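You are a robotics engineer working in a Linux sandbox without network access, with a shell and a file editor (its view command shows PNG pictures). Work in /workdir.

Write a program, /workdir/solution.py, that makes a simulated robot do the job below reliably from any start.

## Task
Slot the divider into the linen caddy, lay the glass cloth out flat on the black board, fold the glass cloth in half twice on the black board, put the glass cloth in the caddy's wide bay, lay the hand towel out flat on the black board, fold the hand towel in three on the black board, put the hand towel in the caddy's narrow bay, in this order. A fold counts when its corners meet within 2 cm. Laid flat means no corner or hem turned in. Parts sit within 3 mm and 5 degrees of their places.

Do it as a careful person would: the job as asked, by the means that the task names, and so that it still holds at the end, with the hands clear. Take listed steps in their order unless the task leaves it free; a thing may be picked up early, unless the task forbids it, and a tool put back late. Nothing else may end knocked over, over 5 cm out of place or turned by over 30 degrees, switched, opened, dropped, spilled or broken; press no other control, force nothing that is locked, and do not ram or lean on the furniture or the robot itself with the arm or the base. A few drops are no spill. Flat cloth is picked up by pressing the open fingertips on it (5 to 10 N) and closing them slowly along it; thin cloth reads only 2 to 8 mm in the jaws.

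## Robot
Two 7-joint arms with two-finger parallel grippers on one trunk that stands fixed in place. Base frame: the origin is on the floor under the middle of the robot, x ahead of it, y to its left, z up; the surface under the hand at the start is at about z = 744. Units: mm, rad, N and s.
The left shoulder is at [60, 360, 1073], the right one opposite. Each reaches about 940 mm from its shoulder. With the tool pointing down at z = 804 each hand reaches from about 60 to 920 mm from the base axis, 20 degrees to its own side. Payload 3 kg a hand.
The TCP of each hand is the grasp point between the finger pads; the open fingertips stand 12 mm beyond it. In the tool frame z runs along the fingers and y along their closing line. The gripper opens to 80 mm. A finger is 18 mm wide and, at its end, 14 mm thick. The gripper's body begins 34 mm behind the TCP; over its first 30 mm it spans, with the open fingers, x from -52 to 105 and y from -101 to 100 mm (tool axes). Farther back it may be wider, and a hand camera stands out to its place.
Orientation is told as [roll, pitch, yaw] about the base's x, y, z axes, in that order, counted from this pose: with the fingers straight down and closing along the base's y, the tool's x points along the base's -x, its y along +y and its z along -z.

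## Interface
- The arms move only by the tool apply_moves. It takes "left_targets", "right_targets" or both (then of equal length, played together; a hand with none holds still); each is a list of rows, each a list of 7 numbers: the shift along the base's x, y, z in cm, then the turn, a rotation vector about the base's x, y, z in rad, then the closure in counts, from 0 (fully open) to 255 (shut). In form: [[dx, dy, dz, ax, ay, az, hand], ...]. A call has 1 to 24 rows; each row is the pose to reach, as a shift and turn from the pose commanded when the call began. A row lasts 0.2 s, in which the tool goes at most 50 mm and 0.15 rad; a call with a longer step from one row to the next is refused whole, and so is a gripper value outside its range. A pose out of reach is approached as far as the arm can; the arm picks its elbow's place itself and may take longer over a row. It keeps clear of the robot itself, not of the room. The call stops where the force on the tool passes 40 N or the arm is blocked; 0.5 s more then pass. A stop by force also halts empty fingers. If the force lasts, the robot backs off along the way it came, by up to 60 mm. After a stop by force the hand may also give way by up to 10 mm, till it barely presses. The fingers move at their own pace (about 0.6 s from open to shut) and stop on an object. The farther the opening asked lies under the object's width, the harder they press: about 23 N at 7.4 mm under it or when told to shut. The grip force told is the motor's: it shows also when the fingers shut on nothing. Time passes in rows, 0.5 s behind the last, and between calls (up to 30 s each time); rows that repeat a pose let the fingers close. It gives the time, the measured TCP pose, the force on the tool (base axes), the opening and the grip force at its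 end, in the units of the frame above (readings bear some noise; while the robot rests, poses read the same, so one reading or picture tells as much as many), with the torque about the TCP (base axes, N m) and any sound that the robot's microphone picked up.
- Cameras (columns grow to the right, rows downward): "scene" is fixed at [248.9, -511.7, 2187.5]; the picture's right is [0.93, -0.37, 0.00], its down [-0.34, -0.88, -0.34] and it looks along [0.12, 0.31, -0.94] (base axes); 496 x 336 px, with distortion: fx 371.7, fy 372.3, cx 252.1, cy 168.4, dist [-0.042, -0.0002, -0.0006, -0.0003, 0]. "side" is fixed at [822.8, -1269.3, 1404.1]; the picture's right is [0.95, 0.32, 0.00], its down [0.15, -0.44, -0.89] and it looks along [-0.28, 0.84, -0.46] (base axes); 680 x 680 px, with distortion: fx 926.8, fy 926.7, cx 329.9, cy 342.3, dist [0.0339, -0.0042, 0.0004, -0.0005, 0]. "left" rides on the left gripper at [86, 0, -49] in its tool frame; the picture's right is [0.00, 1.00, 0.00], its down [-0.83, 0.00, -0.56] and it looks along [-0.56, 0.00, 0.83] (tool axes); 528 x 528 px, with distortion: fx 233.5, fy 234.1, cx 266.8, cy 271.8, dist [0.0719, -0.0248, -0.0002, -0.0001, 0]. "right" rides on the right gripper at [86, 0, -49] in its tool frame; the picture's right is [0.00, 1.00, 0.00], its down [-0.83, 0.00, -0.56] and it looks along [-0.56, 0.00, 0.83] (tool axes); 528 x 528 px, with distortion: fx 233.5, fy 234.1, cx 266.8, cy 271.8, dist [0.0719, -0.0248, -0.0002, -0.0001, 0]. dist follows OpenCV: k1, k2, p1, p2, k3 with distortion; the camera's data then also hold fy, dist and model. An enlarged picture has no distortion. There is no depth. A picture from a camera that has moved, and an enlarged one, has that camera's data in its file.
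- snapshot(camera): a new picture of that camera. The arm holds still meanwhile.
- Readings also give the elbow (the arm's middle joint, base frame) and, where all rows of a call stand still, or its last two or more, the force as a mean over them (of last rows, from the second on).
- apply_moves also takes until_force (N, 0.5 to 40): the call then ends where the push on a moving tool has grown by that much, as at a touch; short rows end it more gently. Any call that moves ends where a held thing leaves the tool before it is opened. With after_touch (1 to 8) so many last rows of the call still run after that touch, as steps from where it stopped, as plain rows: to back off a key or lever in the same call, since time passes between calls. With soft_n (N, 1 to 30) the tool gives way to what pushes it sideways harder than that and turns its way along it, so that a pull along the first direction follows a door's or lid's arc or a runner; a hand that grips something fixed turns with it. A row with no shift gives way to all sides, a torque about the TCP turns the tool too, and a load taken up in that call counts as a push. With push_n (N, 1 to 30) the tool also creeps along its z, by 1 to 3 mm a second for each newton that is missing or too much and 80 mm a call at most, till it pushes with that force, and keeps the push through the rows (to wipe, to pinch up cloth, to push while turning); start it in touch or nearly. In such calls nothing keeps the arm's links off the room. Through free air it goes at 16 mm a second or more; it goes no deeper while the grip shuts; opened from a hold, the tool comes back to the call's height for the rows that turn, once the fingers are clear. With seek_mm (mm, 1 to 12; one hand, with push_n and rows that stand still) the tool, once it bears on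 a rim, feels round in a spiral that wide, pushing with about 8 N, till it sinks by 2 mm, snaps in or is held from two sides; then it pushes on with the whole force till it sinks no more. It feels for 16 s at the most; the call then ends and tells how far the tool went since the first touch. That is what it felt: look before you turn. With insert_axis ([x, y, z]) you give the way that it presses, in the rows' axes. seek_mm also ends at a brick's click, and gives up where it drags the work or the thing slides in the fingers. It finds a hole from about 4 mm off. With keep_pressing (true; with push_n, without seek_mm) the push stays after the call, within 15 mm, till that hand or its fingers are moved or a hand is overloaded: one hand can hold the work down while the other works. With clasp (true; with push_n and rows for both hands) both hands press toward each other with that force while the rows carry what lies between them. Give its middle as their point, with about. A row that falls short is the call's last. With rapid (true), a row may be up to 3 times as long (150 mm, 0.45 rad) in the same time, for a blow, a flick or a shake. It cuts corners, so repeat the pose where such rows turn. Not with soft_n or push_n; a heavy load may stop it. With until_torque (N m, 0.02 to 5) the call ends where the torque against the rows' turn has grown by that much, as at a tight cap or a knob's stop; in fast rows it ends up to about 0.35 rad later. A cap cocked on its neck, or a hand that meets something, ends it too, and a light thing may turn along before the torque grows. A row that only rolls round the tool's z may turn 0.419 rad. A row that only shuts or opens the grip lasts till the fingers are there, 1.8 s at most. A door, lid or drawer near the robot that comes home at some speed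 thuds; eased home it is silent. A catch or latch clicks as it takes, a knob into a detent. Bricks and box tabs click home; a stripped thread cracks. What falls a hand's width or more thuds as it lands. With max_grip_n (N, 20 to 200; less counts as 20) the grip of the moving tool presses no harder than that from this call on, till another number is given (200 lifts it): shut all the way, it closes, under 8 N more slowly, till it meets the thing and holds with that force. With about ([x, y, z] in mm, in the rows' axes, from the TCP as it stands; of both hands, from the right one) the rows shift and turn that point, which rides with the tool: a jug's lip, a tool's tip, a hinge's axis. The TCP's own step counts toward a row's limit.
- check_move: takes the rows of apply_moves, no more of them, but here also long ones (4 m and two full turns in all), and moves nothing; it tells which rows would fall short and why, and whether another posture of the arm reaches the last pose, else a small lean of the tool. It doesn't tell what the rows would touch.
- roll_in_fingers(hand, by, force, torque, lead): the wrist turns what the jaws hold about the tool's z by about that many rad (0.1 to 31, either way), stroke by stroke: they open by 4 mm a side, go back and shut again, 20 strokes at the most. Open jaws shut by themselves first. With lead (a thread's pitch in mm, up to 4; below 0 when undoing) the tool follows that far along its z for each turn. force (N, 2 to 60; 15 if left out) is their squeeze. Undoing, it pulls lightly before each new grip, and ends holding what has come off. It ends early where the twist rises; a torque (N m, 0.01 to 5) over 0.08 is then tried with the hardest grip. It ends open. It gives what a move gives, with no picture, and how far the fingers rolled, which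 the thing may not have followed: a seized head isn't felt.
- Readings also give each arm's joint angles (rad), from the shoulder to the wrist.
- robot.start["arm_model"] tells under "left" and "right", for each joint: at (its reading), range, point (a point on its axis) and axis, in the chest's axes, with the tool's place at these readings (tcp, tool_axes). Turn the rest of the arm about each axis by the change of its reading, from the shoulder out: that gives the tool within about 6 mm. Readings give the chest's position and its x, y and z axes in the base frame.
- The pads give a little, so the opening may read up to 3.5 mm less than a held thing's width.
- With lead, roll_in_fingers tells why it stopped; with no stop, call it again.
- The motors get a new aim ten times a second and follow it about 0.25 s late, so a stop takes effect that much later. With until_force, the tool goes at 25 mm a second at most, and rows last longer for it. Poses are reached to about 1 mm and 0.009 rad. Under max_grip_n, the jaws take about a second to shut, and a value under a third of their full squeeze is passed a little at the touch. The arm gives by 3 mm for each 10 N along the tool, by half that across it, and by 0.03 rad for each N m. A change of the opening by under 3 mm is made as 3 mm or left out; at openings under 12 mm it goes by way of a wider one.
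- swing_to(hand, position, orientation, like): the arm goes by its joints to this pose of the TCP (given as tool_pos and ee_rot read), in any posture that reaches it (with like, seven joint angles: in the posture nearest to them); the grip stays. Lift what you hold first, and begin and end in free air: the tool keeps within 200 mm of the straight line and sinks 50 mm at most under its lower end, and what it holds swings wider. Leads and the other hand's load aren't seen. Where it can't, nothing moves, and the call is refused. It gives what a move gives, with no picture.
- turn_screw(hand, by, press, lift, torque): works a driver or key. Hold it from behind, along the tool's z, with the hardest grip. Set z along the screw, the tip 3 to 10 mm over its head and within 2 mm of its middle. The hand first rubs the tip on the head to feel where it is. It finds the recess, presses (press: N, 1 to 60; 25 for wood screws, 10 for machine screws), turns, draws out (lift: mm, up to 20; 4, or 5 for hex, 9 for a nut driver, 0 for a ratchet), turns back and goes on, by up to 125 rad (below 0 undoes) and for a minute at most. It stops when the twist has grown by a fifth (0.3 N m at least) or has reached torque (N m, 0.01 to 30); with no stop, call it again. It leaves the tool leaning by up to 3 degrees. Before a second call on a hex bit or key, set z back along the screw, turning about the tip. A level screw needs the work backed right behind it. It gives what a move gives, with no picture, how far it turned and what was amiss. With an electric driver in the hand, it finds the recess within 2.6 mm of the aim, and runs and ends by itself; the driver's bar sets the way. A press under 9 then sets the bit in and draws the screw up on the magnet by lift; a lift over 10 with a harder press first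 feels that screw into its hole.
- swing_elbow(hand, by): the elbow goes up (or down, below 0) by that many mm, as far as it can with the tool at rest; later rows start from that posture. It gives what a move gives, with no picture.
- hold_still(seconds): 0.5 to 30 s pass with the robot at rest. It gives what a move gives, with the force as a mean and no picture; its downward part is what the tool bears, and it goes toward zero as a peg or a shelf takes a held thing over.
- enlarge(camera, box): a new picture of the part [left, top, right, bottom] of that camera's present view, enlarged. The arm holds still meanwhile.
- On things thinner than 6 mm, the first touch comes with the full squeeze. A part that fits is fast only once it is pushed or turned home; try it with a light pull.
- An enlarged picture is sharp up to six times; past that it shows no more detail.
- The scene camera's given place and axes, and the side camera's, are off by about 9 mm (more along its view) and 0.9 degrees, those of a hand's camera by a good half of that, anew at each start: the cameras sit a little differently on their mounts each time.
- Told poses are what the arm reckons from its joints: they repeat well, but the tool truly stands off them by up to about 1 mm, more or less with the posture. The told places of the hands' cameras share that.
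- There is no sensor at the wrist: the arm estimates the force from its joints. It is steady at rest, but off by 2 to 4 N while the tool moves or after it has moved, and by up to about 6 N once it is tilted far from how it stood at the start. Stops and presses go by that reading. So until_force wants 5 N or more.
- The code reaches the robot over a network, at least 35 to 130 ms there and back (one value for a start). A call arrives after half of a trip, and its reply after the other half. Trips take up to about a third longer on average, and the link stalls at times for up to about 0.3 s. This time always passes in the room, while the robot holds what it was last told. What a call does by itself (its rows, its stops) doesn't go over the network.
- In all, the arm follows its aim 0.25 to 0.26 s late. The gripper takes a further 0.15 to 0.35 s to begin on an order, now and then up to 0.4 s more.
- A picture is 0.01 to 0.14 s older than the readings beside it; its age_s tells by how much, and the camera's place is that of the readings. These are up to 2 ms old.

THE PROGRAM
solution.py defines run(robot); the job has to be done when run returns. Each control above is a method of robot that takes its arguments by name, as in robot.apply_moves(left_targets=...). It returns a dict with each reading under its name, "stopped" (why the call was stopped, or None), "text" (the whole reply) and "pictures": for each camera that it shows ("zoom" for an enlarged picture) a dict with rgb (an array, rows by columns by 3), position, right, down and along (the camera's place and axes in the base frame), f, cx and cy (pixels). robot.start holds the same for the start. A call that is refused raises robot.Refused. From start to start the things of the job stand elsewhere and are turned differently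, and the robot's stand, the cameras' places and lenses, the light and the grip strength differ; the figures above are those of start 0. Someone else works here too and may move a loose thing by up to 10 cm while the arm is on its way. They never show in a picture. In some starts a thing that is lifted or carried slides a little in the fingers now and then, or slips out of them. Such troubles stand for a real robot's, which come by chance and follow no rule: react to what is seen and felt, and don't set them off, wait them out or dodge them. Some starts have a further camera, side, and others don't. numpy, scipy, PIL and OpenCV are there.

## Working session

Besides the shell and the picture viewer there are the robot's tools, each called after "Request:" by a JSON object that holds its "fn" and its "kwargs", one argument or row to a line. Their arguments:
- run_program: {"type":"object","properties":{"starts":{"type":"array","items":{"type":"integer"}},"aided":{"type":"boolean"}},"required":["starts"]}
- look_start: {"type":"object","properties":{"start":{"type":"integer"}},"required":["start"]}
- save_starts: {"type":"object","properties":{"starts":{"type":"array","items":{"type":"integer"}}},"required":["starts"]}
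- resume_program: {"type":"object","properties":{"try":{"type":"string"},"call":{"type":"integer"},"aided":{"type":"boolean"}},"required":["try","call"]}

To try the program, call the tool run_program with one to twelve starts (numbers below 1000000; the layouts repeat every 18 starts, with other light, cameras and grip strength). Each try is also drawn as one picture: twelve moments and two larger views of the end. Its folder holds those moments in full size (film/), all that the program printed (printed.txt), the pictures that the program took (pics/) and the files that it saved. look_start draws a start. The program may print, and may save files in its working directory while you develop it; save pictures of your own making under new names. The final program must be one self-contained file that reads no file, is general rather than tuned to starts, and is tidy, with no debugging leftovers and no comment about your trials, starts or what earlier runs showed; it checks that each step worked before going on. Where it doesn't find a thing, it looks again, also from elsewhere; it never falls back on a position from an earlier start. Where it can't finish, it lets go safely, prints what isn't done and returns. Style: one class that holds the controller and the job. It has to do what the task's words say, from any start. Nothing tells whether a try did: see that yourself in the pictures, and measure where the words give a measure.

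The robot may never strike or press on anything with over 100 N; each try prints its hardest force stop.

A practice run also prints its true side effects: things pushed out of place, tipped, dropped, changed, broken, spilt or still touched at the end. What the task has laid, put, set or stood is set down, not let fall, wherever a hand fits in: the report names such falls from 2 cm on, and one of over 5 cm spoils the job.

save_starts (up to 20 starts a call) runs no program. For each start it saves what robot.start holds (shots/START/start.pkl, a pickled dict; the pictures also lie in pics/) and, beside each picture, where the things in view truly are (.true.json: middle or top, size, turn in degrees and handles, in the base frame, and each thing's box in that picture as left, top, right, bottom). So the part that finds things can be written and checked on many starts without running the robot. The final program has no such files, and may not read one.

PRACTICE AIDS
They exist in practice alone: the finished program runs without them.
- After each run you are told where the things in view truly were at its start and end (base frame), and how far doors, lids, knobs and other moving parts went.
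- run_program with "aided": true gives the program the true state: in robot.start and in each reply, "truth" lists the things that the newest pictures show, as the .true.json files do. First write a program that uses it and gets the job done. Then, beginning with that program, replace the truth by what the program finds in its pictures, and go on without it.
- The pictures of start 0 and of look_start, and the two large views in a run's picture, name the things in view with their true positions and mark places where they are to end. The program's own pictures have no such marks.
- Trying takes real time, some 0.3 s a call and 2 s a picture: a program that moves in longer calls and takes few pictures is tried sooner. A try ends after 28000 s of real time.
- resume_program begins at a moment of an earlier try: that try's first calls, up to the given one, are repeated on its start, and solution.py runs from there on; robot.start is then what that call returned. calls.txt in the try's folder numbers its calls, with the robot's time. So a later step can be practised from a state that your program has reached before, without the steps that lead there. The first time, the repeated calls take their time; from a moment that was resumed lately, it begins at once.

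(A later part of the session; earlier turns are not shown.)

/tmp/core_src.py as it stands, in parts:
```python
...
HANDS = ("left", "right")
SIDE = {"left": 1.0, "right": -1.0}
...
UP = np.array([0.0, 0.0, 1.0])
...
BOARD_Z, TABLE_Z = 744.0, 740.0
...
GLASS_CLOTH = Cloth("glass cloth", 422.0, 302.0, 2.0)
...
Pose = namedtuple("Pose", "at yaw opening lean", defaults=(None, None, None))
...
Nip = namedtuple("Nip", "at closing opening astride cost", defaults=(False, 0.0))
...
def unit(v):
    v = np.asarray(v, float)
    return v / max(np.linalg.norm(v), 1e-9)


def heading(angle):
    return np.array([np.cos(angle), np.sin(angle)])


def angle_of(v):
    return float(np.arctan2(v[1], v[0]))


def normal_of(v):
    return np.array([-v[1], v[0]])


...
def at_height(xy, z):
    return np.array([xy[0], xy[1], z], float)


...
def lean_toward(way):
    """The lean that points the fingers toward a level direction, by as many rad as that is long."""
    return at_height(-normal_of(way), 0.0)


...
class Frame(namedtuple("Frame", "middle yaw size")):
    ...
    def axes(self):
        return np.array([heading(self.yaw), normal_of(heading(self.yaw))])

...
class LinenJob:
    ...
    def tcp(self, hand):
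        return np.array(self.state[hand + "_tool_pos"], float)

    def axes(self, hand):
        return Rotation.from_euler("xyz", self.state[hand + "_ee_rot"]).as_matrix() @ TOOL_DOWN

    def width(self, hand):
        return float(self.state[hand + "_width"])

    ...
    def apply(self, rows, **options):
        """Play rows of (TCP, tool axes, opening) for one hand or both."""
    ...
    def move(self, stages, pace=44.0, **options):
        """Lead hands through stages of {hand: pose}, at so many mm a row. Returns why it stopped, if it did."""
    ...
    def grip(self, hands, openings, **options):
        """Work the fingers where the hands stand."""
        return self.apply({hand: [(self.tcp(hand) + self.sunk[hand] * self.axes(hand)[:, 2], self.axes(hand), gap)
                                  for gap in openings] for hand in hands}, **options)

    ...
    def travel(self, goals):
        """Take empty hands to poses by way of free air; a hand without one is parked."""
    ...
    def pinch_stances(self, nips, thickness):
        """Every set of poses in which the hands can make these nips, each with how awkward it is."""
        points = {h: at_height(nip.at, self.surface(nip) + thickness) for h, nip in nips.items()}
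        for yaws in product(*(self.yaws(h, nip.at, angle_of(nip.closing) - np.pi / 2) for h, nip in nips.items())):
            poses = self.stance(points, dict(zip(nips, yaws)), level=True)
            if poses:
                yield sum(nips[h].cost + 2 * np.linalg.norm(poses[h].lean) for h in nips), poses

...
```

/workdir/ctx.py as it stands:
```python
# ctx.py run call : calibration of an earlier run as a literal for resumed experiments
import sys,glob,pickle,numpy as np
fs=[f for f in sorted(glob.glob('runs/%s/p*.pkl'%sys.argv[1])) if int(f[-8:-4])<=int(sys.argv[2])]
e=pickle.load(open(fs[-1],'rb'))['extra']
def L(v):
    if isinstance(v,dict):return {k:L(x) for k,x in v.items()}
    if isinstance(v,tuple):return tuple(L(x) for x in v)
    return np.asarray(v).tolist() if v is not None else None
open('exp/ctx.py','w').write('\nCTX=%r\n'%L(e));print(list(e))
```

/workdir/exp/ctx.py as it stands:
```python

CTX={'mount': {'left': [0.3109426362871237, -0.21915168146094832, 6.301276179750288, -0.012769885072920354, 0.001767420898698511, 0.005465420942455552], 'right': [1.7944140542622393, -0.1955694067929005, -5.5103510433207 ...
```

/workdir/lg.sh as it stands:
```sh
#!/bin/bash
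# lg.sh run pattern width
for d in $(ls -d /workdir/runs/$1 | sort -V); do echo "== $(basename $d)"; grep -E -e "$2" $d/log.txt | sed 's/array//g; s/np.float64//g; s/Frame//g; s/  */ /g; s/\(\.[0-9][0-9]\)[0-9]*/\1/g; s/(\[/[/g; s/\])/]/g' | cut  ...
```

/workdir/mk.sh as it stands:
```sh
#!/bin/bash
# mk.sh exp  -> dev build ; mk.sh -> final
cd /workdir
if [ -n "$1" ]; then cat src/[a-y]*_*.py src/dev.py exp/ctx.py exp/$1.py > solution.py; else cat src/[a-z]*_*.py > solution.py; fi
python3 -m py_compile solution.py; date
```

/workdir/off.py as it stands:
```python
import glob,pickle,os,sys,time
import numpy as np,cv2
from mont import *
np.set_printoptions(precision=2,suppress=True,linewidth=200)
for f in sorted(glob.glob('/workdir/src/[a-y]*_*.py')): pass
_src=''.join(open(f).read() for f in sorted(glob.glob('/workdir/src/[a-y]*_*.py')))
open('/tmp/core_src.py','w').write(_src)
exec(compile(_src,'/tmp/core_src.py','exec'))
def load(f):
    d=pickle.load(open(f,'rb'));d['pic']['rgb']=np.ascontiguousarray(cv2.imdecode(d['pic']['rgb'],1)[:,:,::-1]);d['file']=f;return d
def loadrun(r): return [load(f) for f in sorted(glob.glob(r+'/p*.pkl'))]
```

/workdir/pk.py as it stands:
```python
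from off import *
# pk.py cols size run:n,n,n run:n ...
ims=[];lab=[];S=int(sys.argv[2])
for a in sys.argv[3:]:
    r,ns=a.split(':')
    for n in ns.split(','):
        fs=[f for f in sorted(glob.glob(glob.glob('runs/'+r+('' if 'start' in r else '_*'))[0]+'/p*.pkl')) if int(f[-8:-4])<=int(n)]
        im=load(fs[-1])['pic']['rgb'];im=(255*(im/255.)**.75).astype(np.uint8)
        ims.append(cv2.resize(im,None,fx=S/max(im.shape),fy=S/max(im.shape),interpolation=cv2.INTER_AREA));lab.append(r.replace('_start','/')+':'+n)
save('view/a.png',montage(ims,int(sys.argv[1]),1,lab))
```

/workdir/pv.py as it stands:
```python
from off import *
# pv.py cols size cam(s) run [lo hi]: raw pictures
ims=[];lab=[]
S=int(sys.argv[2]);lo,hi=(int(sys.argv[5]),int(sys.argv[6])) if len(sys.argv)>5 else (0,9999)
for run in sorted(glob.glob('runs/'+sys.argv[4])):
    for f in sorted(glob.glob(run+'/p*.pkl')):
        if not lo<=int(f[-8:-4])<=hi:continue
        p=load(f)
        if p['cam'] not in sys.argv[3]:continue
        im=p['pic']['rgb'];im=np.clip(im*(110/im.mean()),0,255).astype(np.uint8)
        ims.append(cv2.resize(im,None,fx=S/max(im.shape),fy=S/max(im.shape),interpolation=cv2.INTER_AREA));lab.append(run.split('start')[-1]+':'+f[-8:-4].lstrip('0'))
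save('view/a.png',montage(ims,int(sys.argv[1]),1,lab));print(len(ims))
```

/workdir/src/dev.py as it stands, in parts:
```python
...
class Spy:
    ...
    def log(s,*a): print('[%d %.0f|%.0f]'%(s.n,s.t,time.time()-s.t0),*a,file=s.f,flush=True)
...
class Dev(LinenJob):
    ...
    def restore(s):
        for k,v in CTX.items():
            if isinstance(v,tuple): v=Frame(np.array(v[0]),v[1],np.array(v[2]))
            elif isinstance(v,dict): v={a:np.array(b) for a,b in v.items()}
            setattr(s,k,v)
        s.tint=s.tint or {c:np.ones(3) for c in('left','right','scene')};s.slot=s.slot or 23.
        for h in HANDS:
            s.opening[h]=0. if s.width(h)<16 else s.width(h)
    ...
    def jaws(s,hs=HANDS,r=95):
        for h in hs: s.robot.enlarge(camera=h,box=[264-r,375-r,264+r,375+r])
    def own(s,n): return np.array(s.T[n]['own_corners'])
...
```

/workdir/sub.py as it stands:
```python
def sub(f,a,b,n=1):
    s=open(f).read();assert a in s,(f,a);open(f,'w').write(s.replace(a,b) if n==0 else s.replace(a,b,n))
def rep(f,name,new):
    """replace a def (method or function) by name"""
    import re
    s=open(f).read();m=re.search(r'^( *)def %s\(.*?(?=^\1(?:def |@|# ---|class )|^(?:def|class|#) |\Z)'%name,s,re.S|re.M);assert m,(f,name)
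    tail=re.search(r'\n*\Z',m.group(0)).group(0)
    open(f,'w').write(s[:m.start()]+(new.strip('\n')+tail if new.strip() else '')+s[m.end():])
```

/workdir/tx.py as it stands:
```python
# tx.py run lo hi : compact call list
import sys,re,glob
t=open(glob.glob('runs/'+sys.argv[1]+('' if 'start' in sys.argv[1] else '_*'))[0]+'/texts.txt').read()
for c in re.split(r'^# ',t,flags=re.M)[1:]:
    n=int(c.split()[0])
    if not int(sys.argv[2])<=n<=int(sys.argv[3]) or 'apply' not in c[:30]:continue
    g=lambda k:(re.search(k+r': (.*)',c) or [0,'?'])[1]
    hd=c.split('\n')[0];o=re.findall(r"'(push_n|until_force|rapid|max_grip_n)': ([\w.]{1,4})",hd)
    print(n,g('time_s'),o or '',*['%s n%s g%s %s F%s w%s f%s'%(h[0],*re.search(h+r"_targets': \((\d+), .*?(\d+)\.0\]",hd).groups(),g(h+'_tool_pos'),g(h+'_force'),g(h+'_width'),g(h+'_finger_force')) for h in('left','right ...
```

```bash
cd /workdir; ./lg.sh '01[78]*' . 260; python3 tx.py 017 3 11; python3 tx.py 018 3 11; python3 pv.py 7 270 left,right '01[78]*'
```

```text
== 017_start6
[10 208|37] DBG down {'t': [[653.6, 275.1, 761.5], [ 628.9, -131.7, 762. ]]} [[654, 287, 748], [715, 276, 770], [686, -141, 760], [622, -137, 748]] 0.48
[16 214|49] DBG end {} [[650, 288, 754], [717, 277, 769], [685, -141, 758], [607, -134, 752]] 0.49
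[16 214|49] END
== 018_start6
[10 206|57] DBG down {'t': [[648.5, 275.2, 762.7], [ 621.7, -132.4, 763.4]]} [[650, 286, 757], [740, 263, 769], [685, -149, 759], [621, -140, 750]] 0.53
[16 212|79] DBG end {} [[679, 285, 755], [741, 264, 769], [684, -149, 758], [636, -141, 765]] 0.54
[16 212|79] END
3 199.7 [('push_n', '7.0')] l n5 g128 [483.7, 284.3, 754.2] F[1.5, -1.3, 5.4] w40.0 f0.1 r n5 g128 [460.3, -121.5, 758.1] F[-1.2, 0.1, 6.0] w39.6 f0.1 
4 202.2 [('max_grip_n', '20.0')] l n3 g255 [483.5, 284.1, 754.3] F[-0.4, -3.2, 3.5] w2.5 f26.3 r n3 g255 [460.2, -121.3, 758.4] F[1.4, 0.8, 6.0] w3.1 f25.5 
7 206.1  l n12 g255 [653.5, 275.5, 762.7] F[-0.9, -2.1, 1.4] w2.5 f26.1 r n12 g255 [628.9, -131.9, 763.3] F[-0.9, 2.8, 2.3] w2.9 f26.4 
8 207.6 [('push_n', '3.0')] l n5 g255 [653.6, 275.1, 761.5] F[0.3, -0.8, 2.6] w2.5 f25.8 r n5 g255 [628.9, -131.7, 762.0] F[-0.6, 2.3, 2.7] w2.9 f26.2 
11 209.3  l n1 g64 [653.5, 275.2, 761.2] F[0.0, 0.7, 1.5] w59.8 f0.1 r n1 g166 [629.0, -131.9, 761.1] F[-1.0, 1.7, 1.5] w27.9 f0.2 
3 199.5 [('push_n', '7.0')] l n5 g115 [479.8, 285.3, 753.9] F[1.0, 0.1, 6.3] w43.9 f0.1 r n5 g102 [452.4, -121.9, 758.1] F[-0.2, 0.6, 5.7] w47.7 f0.1 
4 201.6 [('push_n', '6.0')] l n3 g255 [479.6, 285.0, 754.1] F[0.2, 0.8, 5.7] w2.5 f25.7 r n3 g255 [452.2, -121.9, 758.3] F[1.5, 2.0, 6.1] w2.6 f26.0 
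7 204.8  l n12 g255 [648.6, 275.2, 764.4] F[-0.1, 1.0, 0.8] w2.4 f25.5 r n12 g255 [622.0, -132.4, 765.1] F[-0.7, 1.5, 0.9] w2.6 f25.6 
8 206.4 [('push_n', '3.0')] l n5 g255 [648.5, 275.2, 762.7] F[-0.2, 1.3, 2.4] w2.4 f25.6 r n5 g255 [621.7, -132.4, 763.4] F[-0.4, 1.6, 1.5] w2.6 f25.9 
11 207.9  l n1 g64 [648.6, 275.7, 762.7] F[0.9, 0.6, 1.0] w60.4 f0.1 r n1 g166 [621.7, -132.4, 763.4] F[-0.4, 1.5, 1.1] w27.6 f0.0 
14
```

View /workdir/view/a.png

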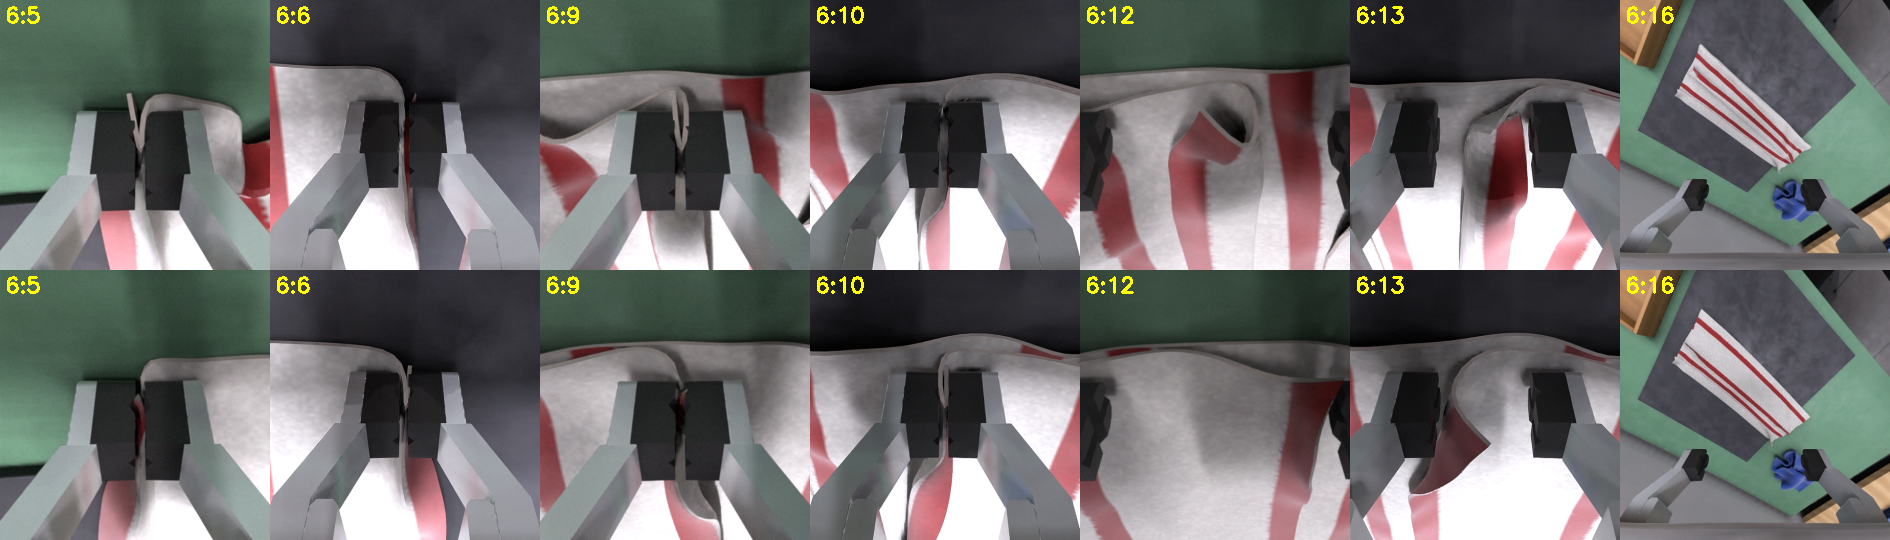

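```bash
cd /workdir && cat > exp/e11.py <<'E'
VAR=0
class Exp(Dev):
    def gr(s,ops,**k): s.apply({h:[(s.tcp(h)+s.sunk[h]*s.axes(h)[:,2],s.axes(h),g) for g in ops[h]] for h in ops},**k)
    def main(s):
        s.restore();c=GLASS_CLOTH;first=True
        for din,op,tilt in ((14,40,.04),(18,40,.04),(22,40,.04),(26,40,.04),(30,44,.04),(18,40,0),(26,40,0),(18,40,.15),(26,40,.15)):
            s.robot.hold_still(seconds=.5) if not s.T else 0
            T=s.own(c.name) if not first else np.array([[465.5,299.4,0],[0,0,0],[0,0,0],[440.2,-134.5,0]])
            C=dict(left=T[0,:2],right=T[3,:2])
            e=unit(C['left']-C['right']);d=-normal_of(e);dd=dict(left=heading(angle_of(d)-.07),right=heading(angle_of(d)+.07))
            nips={h:Nip(C[h]-SIDE[h]*12*normal_of(dd[h])+(din-op/2)*dd[h],dd[h],float(op)) for h in HANDS}
            cost,poses=min(s.pinch_stances(nips,2.),key=lambda p:p[0]+sum(SIDE[h]*heading(p[1][h].yaw)@e for h in HANDS))
            poses={h:p._replace(lean=p.lean+lean_toward(tilt*dd[h]),at=p.at-at_height(12*tilt*dd[h],-27*tilt)) for h,p in poses.items()}
            R=lambda z:{h:p._replace(at=p.at+z*UP,opening=nips[h].opening) for h,p in poses.items()}
            if first:s.travel(R(70))
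            first=False
            s.move([R(25),R(3)],30.)
            s.gr({h:[nips[h].opening]*4+[0.,0.] for h in nips},push_n=7.);w0=[s.width(h) for h in HANDS]
            t0={h:s.tcp(h)[:2] for h in HANDS};P=lambda x,z,op=None:{h:Pose(at_height(t0[h]+x*d,BOARD_Z+12+z),None,op) for h in HANDS}
            s.move([P(5,30)]);s.jaws();s.log('TRY',din,op,tilt,w0,[s.width(h) for h in HANDS])
            s.move([P(-12,8),P(-6,4),P(-6,4,60.),P(-6,60)]);s.robot.snapshot(camera='scene');s.log(s.own(c.name)[[0,3]].tolist())
E
./mk.sh e11
```

```text
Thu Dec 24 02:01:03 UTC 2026
```

Request:
{"fn": "resume_program", "kwargs": {
  "try": "012_start6",
  "call": 118,
  "aided": true
}}

```text
start 6: the program ran to its end; ended at 267 s after 64 calls; force stops 1, the hardest at 42 N; side effects: none; picture: runs/019_start6/film.png
truly, at the start (base frame, mm): divider middle [829.0, -372.0, 766.0], turned 25.0 degrees; glass cloth middle [477.0, 387.0, 768.0], its own corners [[490.0, 366.0, 741.0], [478.0, 276.0, 747.0], [532.0, 379.0, 741.0], [437.0, 478.0, 778.0]], 15% lying open; black board top [625.0, 28.0, 744.0], turned -90.0 degrees; caddy's wide bay top [530.0, -486.0, 746.0], turned -90.0 degrees; hand towel middle [790.0, 422.0, 760.0], its own corners [[817.0, 403.0, 743.0], [775.0, 311.0, 765.0], [831.0, 356.0, 760.0], [867.0, 541.0, 749.0]], 31% lying open; caddy's narrow bay top [530.0, -301.0, 746.0], turned -90.0 degrees; linen caddy middle [530.0, -405.0, 767.0], turned -90.0 degrees
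truly, at the end (base frame, mm): divider middle [529.0, -380.0, 772.0], turned -90.0 degrees; glass cloth middle [471.0, 82.0, 745.0], its own corners [[325.0, 298.0, 741.0], [596.0, 285.0, 771.0], [570.0, -133.0, 757.0], [324.0, -128.0, 743.0]], 88% lying open; black board top [625.0, 28.0, 744.0], turned -90.0 degrees; caddy's wide bay top [528.0, -485.0, 746.0], turned -90.0 degrees; hand towel middle [790.0, 422.0, 760.0], its own corners [[817.0, 403.0, 743.0], [775.0, 311.0, 765.0], [831.0, 356.0, 760.0], [867.0, 541.0, 749.0]], 31% lying open; caddy's narrow bay top [529.0, -300.0, 746.0], turned -90.0 degrees; linen caddy middle [528.0, -404.0, 767.0], turned -90.0 degrees
```

```bash
cd /workdir; ./lg.sh '019*' . 160; python3 pv.py 6 270 left,right '019*'
```

```text
== 019_start6
[6 202|21] TRY 14 40 0.04 [0.0, 0.0] [0.0, 0.0]
[8 204|26] [[456.0, 301.0, 742.0], [429.0, -133.0, 745.0]]
[13 209|36] TRY 18 40 0.04 [0.0, 1.8] [0.0, 1.8]
[15 211|41] [[445.0, 295.0, 742.0], [410.0, -134.0, 753.0]]
[20 216|52] TRY 22 40 0.04 [5.4, 1.9] [1.8, 1.8]
[22 218|57] [[426.0, 296.0, 748.0], [392.0, -132.0, 750.0]]
[27 223|68] TRY 26 40 0.04 [1.9, 1.9] [1.8, 1.9]
[29 225|74] [[410.0, 295.0, 752.0], [378.0, -131.0, 750.0]]
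[34 230|84] TRY 30 44 0.04 [1.8, 1.8] [1.8, 1.8]
[36 233|89] [[396.0, 295.0, 752.0], [365.0, -131.0, 750.0]]
[41 237|100] TRY 18 40 0 [1.9, 1.9] [1.8, 1.8]
[43 240|105] [[374.0, 297.0, 751.0], [343.0, -131.0, 744.0]]
[48 246|122] TRY 26 40 0 [1.9, 1.8] [1.8, 1.8]
[50 249|129] [[358.0, 297.0, 749.0], [330.0, -133.0, 744.0]]
[52 253|141] STOPPED stopped in row 5 (left hand): the force on the tool passed its limit at 42 N (the readings are from after the stop); the commanded pose is 
[55 254|149] TRY 18 40 0.15 [1.4, 0.0] [0.0, 0.0]
[57 257|158] [[336.0, 297.0, 745.0], [327.0, -130.0, 743.0]]
[62 264|177] TRY 26 40 0.15 [1.4, 0.0] [1.3, 0.0]
[64 267|184] [[325.0, 298.0, 741.0], [324.0, -128.0, 743.0]]
[64 267|184] END
18
```

View /workdir/view/a.png

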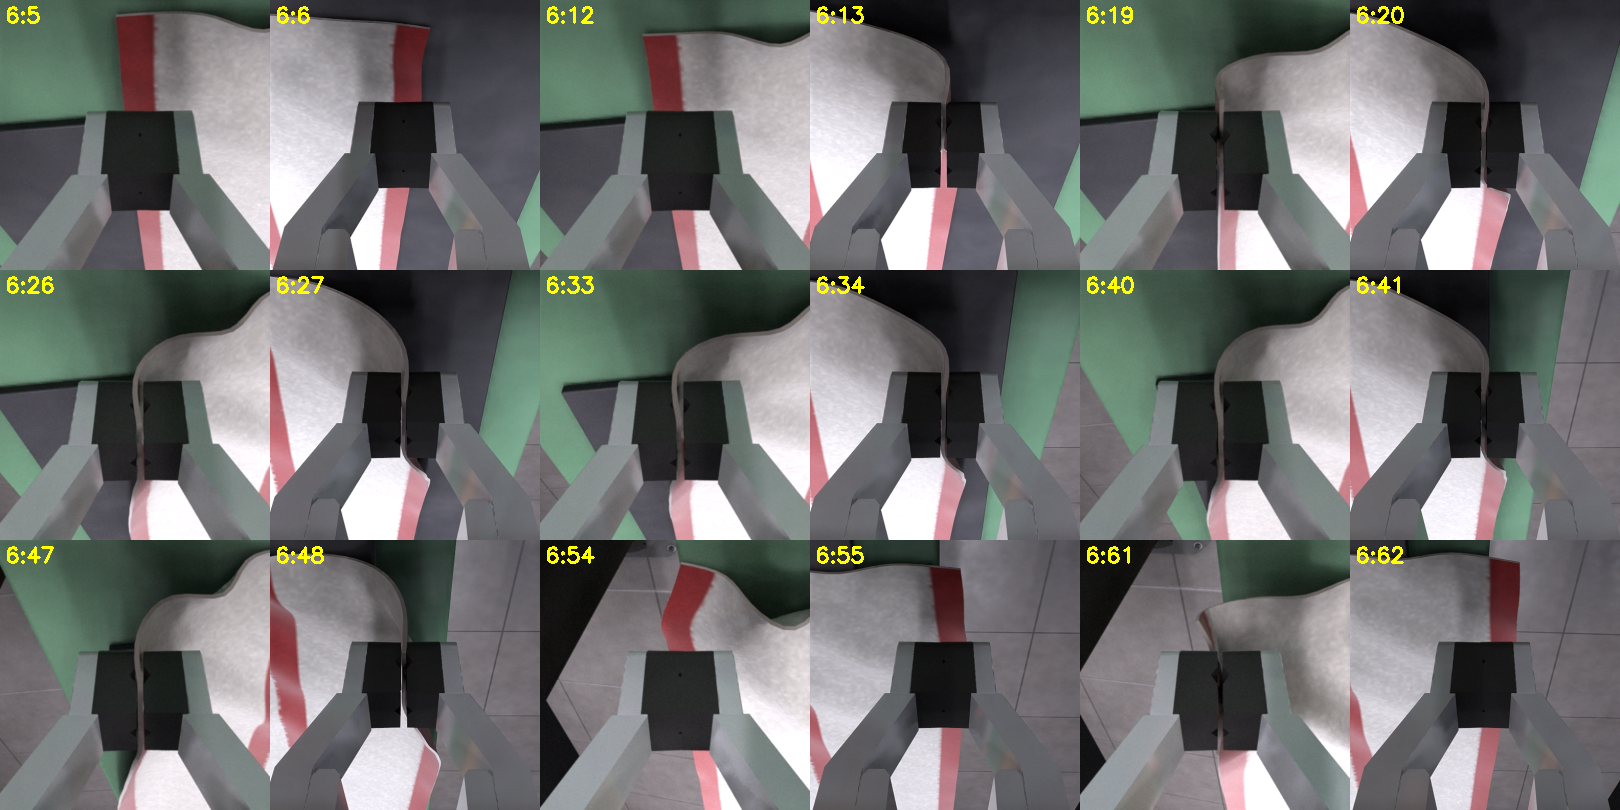

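```bash
cd /workdir
cat > ta.py <<'E'
from off import *
for r in('1','2','5','8'):
  last=None
  for f in sorted(glob.glob('runs/012_start%s/p*.pkl'%r)):
    p=pickle.load(open(f,'rb'));t=p['truth']
    if int(f[-8:-4])>58:break
    x=(t['divider']['centre'],t['divider']['yaw'],t['divider']['tilt'],t['divider']['foot_top_z'],t.get("caddy's wide bay",{}).get('top'))
    if x!=last:print(r,f[-8:-4],p['state']['right_tool_pos'],*x)
    last=x
E
python3 ta.py; ./lg.sh '012_start[1258]' '^\[(2[3-9]|[34][0-9]|5[0-2]) ' 110 | grep -v -E 'DBG|STOPPED.*limit' | awk '/^==/{n=0} n++<14';  python3 pk.py 4 400 012_start5:28 012_start8:27,32 012_start2:37,50 012_start1:33,43
```

```text
1 0002 [353.6, -632.6, 1080.0] [819.0, -449.0, 766.0] -4.0 0 [740.0, 792.0] [580.0, -536.0, 746.0]
1 0027 [582.8, -431.4, 853.1] [583.0, -432.0, 841.0] -90.0 4 [805.0, 877.0] [580.0, -536.0, 746.0]
1 0034 [530.1, -454.8, 1065.2] [581.0, -431.0, 772.0] -90.0 0 [746.0, 798.0] [580.0, -535.0, 746.0]
1 0044 [532.0, -451.5, 1064.7] [580.0, -425.0, 772.0] -90.0 0 [746.0, 798.0] [580.0, -529.0, 746.0]
2 0002 [353.8, -632.5, 1080.0] [679.0, -410.0, 766.0] 25.0 0 [740.0, 792.0] [430.0, -486.0, 746.0]
2 0031 [432.0, -381.4, 852.9] [433.0, -381.0, 839.0] 90.0 4 [804.0, 874.0] [430.0, -486.0, 746.0]
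2 0038 [380.2, -405.0, 1063.0] [432.0, -382.0, 772.0] 90.0 0 [746.0, 798.0] [431.0, -486.0, 746.0]
2 0051 [382.8, -403.3, 1063.5] [479.0, -415.0, 781.0] 180.0 96 [746.0, 815.0] [432.0, -478.0, 746.0]
5 0002 [353.0, -632.4, 1079.6] [681.0, -437.0, 766.0] 3.0 0 [740.0, 792.0] [480.0, -536.0, 746.0]
5 0028 [429.4, -454.9, 1065.1] [515.0, -434.0, 799.0] -75.0 11 [746.0, 853.0] [480.0, -536.0, 746.0]
5 0038 [430.7, -455.1, 1065.5] [508.0, -407.0, 779.0] -180.0 93 [746.0, 812.0] [481.0, -546.0, 746.0]
5 0048 [430.0, -464.7, 1065.1] [510.0, -403.0, 779.0] -180.0 92 [746.0, 812.0] [482.0, -546.0, 746.0]
5 0058 [430.6, -464.7, 1065.1] [511.0, -402.0, 779.0] -180.0 92 [746.0, 812.0] [483.0, -546.0, 746.0]
8 0002 [351.6, -634.1, 1080.0] [725.0, -734.0, 766.0] -3.0 0 [740.0, 792.0] [480.0, -836.0, 746.0]
8 0027 [481.4, -734.4, 852.9] [482.0, -734.0, 842.0] 90.0 4 [805.0, 879.0] [480.0, -836.0, 746.0]
8 0032 [429.5, -757.0, 1065.0] [496.0, -712.0, 778.0] 0.0 93 [746.0, 810.0] [480.0, -836.0, 746.0]
8 0042 [428.2, -755.6, 1065.3] [498.0, -715.0, 778.0] 0.0 93 [746.0, 810.0] [480.0, -836.0, 746.0]
8 0052 [429.7, -756.1, 1064.2] [498.0, -716.0, 778.0] 0.0 93 [746.0, 810.0] [481.0, -836.0, 746.0]
== 012_start1
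[24 34|59] gripped 11.9 30.2 [ 1.2 -0.4 -0.2]
[27 38|70] hover look [-0.3 0.2] [[0, 15], [3, 8]]
[31 46|87] lowered [ 581. -430.6 783.9] [ 0.1 -0.8 2.1]
[34 49|92] caddy (middle=[ 580.4, -453.2], yaw=(-0.00), size=[306., 374.]) [[25, 25], [20, 20]]
[37 56|100] pressed 797.8 [-4. 1.4 9.1] [-0. 29.]
[41 60|107] gripped 11.9 30.2 [2. 0.2 4. ]
[42 62|109] STOPPED stopped in row 3 (right hand): the held thing left the tool; the commanded pose is now the
[44 64|114] caddy (middle=[ 580.4, -447. ], yaw=(-0.00), size=[306., 374.]) [[25, 25], [20, 20]]
[47 71|125] pressed 797.9 [-1.3 -0.2 8.1] [-0. 28.]
== 012_start2
[24 37|64] divider (middle=[ 679.3, -409.4], yaw=(2.01), size=[288., 12.]) [[2, 1], [18, 19]]
[26 40|69] close look [0. 0.4] [[0, 0], [8, 8]]
[28 42|73] gripped 11.9 21.3 [ 0.5 -1.1 -0.3]
[31 46|84] hover look [3.8 3. ] [[0, 16], [0, 8]]
[35 54|102] lowered [ 431.6 -381.5 785.5] [-1.7 -1.1 6.4]
[38 58|109] caddy (middle=[ 431.9, -404.4], yaw=(-0.00), size=[306., 374.]) [[25, 25], [20, 20]]
[41 65|117] pressed 798.1 [-2.1 -0.4 9.2] [-0. 30.]
[45 69|124] gripped 11.9 21.1 [-1.8 -0.6 -0.3]
[51 82|144] caddy (middle=[ 432.3, -396.6], yaw=(-0.00), size=[306., 374.]) [[25, 20], [20, 20]]
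== 012_start5
[24 33|60] gripped 11.8 40.3 [ 0. -0.1 2. ]
[26 37|70] STOPPED stopped in row 13 (right hand): the held thing left the tool; the commanded pose is now the
[28 39|74] caddy (middle=[ 479.1, -454.9], yaw=(-0.00), size=[306., 374.]) [[25, 22], [20, 20]]
[31 46|83] pressed 782.5 [ 3.1 0. -0.2] [ -0. -144.]
[38 55|94] caddy (middle=[ 479.5, -464.8], yaw=(0.00), size=[306., 374.]) [[25, 21], [20, 20]]
[41 62|103] pressed 788.4 [ 0.8 -0.2 0.7] [-0. 54.5]
[48 70|114] caddy (middle=[ 480.7, -464.7], yaw=(0.00), size=[306., 374.]) [[25, 21], [20, 20]]
[51 76|121] pressed 789.3 [ 1.6 -1.6 1.8] [-0. 57.5]
== 012_start8
[24 35|53] gripped 11.8 33.9 [-0.7 1.2 1.1]
[27 40|67] hover look [10. 7.1] [[0, 16], [0, 9]]
[32 52|84] caddy (middle=[ 478.2, -756.1], yaw=(0.00), size=[306., 374.]) [[25, 21], [20, 20]]
[35 59|92] pressed 787.6 [-0.3 0.4 1.1] [ 0. 49.]
[42 66|104] caddy (middle=[ 478.8, -756.6], yaw=(0.00), size=[306., 374.]) [[25, 20], [20, 20]]
[45 73|113] pressed 790.6 [-0.6 0. 1.8] [ 0. 46.5]
[52 81|125] caddy (middle=[ 479.3, -756.8], yaw=(0.00), size=[306., 374.]) [[25, 20], [20, 20]]
```

View /workdir/view/a.png

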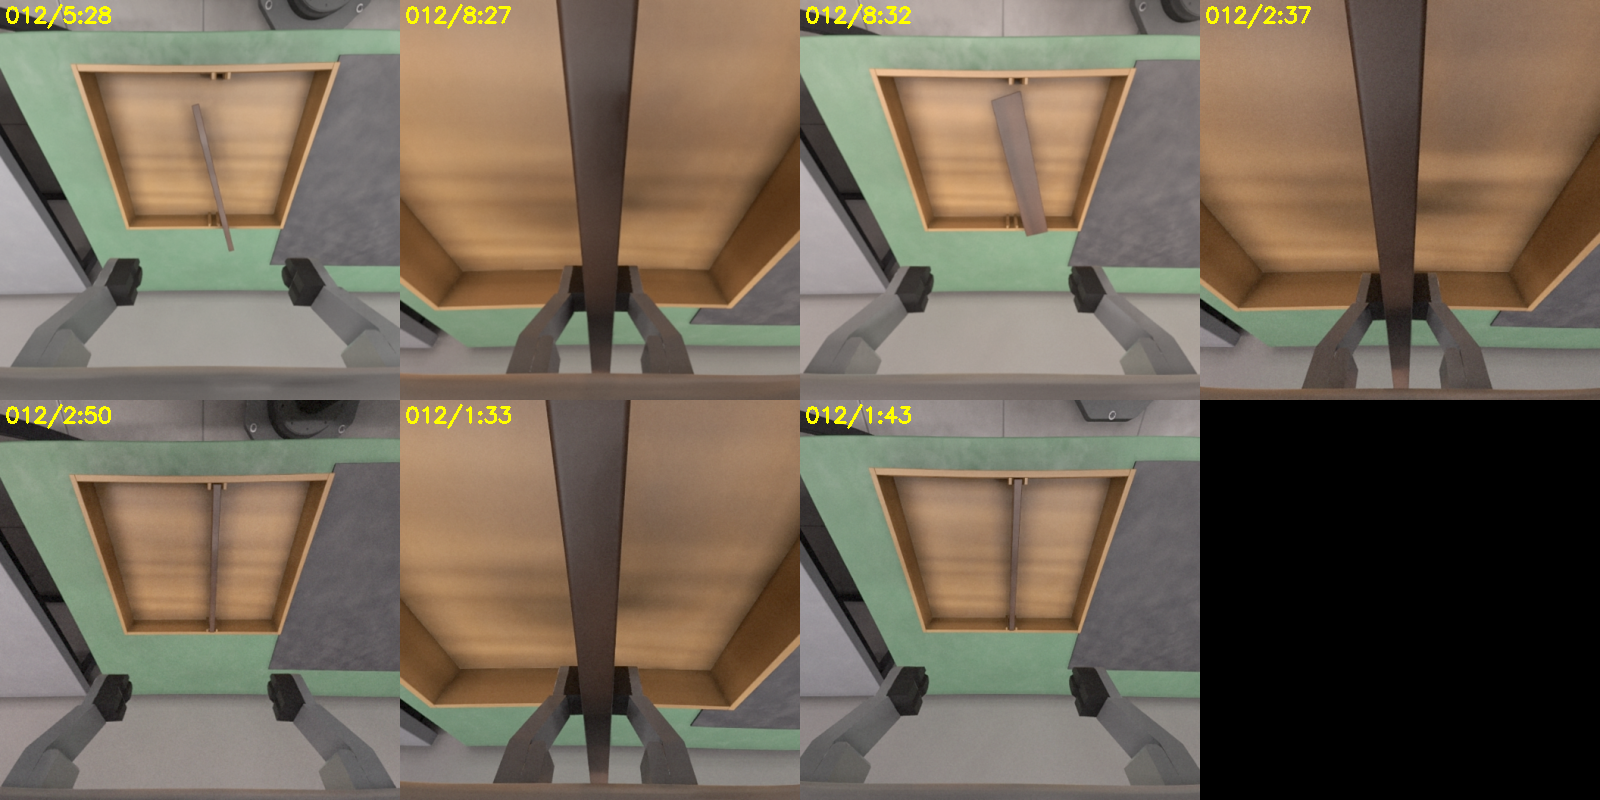

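```bash
cd /workdir && ls && wc -l src/* && cat mk.sh v.sh lg.sh && cat src/a_head.py
```

```text
__pycache__
calls.py
ctx.py
e1.py
e2.py
exp
lg.sh
lib.py
mk.sh
mont.py
off.py
ov.py
pics
pk.py
pv.py
runs
sd.py
shots
show.py
solution.py
src
start0
sub.py
t1.py
t2.py
t3.py
t4.py
t5.py
t6.py
t7.py
t8.py
ta.py
tx.py
v.sh
view
  121 src/a_head.py
  313 src/b1_view.py
  136 src/b2_cloth.py
  253 src/c_motion.py
  128 src/d_look.py
  114 src/d_z_divider.py
   59 src/dev.py
   84 src/e_pinch.py
  256 src/f_spread.py
   98 src/g_fold.py
   27 src/h_stow.py
 1589 total
#!/bin/bash
# mk.sh exp  -> dev build ; mk.sh -> final
cd /workdir
if [ -n "$1" ]; then cat src/[a-y]*_*.py src/dev.py exp/ctx.py exp/$1.py > solution.py; else cat src/[a-z]*_*.py > solution.py; fi
python3 -m py_compile solution.py; date
#!/bin/bash
sed -i "s/^VAR=.*/VAR=$2/" exp/$1.py; ./mk.sh $1
#!/bin/bash
# lg.sh run pattern width
for d in $(ls -d /workdir/runs/$1 | sort -V); do echo "== $(basename $d)"; grep -E -e "$2" $d/log.txt | sed 's/array//g; s/np.float64//g; s/Frame//g; s/  */ /g; s/\(\.[0-9][0-9]\)[0-9]*/\1/g; s/(\[/[/g; s/\])/]/g' | cut -c1-${3:-160}; done
"""Fit a linen caddy's divider, then spread, fold and stow a glass cloth and a hand towel.

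Lengths are in mm, angles in rad, places in the robot's base frame.
"""
from collections import namedtuple
from itertools import combinations, product

import cv2
import numpy as np
from scipy import ndimage
from scipy.optimize import least_squares
from scipy.spatial.transform import Rotation

HANDS = ("left", "right")
SIDE = {"left": 1.0, "right": -1.0}
OTHER = {"left": "right", "right": "left"}
TOOL_DOWN = np.diag([-1.0, 1.0, -1.0])
UP = np.array([0.0, 0.0, 1.0])

# The arm.
UPPER_ARM, FOREARM, WRIST_OFFSET, HAND_LENGTH = 326.6, 392.8, 88.0, 207.0
WRIST_FAR, WRIST_NEAR, WRIST_OUT = 705.0, 255.0, 150.0
YAW_RANGE = (-3.45, 1.9)                # of the left tool against its arm; mirrored on the right
FINGERTIP = 12.0                        # beyond the TCP
GIVE = 0.3                              # mm for each N along the tool
CAMERA_MOUNT = np.array([86.0, 0.0, -48.0])
FINGER_ROW, PALM_ROW = 0.22, 0.68       # a hand's own parts show below these slopes in its picture
HAND_SPHERES = np.array([[0, 0, -250, 50], [0, 0, -200, 50], [0, 0, -150, 48], [0, 0, -110, 50], [0, 0, -65, 36],
                         [42, -42, -130, 32], [-38, 0, -95, 24], [0, 40, -65, 36], [0, -40, -65, 36],
                         [0, 76, -65, 34], [0, -76, -65, 34], [88, 0, -55, 28], [0, 18, -5, 18], [0, -18, -5, 18]], float)
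UNDERSIDE = np.array([[x, y, -34.0] for x in (-52, -10, 34) for y in np.linspace(-101, 101, 15)]
                     + [[x, y, -34.0] for x in (66, 86, 105) for y in (-22, 0, 22)])    # of gripper and camera

# The workplace.
BOARD_Z, TABLE_Z = 744.0, 740.0
RIM_Z, CADDY_FLOOR_Z, CADDY_WALL = 795.0, 746.0, 8.0
CADDY_SIZE = np.array([306.0, 374.0])
SLOT_OFFSET = 23.0                      # from the caddy's middle
DIVIDER_SIZE, DIVIDER_HEIGHT = np.array([288.0, 12.0]), 52.0

# Handling.
TRAVEL_Z = 890.0
ARM_GAP = 22.0                          # kept between the arms
HEM_INSET, HEM_DEPTH = 14.0, 24.0       # a corner is pinched so far along its hem and so far in from it
HEM_OPENING = 40.0
PINCH_PUSH = 6.5                        # N
PINCH_DRAW = 15.0                       # closing draws the cloth so far toward the pinch
FOLD_LIP = 45.0                         # a corner that is turned over lands so far beyond the fingers
LAY_DRAG = 60.0                         # a cloth is drawn so much further than it is long
DIVIDER_BITE = 13.0                     # the TCP under the divider's top

# A cloth: its sides, and how high one layer holds a pressing finger.
Cloth = namedtuple("Cloth", "name long short layer")
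GLASS_CLOTH = Cloth("glass cloth", 422.0, 302.0, 2.0)
HAND_TOWEL = Cloth("hand towel", 352.0, 242.0, 3.7)

# A tool pose: TCP, turn about the vertical, opening, and lean (a rotation vector; None: as reach needs).
Pose = namedtuple("Pose", "at yaw opening lean", defaults=(None, None, None))

# A tip of a cloth's outline: its place, the ways along its two edges, the angle between these, and how
# much it looks like a corner that lies open.
Tip = namedtuple("Tip", "at edges angle square")

# A way to pinch cloth: where, along what line and from what opening the fingers close, whether they stand
# astride the cloth rather than on it, and how much less it is liked than the best way.
Nip = namedtuple("Nip", "at closing opening astride cost", defaults=(False, 0.0))

# A planned fold: how awkward it is, its nips and their poses, its stages, where the corners that stay
# are expected, the direction in which the others travel, and the footprint that results.
Fold = namedtuple("Fold", "cost nips poses stages far way after")


class Trouble(Exception):
    """A step did not work."""


def unit(v):
    v = np.asarray(v, float)
    return v / max(np.linalg.norm(v), 1e-9)


def heading(angle):
    return np.array([np.cos(angle), np.sin(angle)])


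def angle_of(v):
    return float(np.arctan2(v[1], v[0]))


def normal_of(v):
    return np.array([-v[1], v[0]])


def wrap(angle, period=2 * np.pi):
    return (angle + period / 2) % period - period / 2


def at_height(xy, z):
    return np.array([xy[0], xy[1], z], float)


def turn(vector):
    return cv2.Rodrigues(np.asarray(vector, float))[0]


def turn_between(first, second):
    return Rotation.from_matrix(second @ first.T).as_rotvec()


def tool_axes(yaw, lean):
    return turn(lean) @ turn(yaw * UP) @ TOOL_DOWN


def lean_toward(way):
    """The lean that points the fingers toward a level direction, by as many rad as that is long."""
    return at_height(-normal_of(way), 0.0)


def fingertips(pose):
    return pose.at + FINGERTIP * tool_axes(pose.yaw, pose.lean)[:, 2]
```

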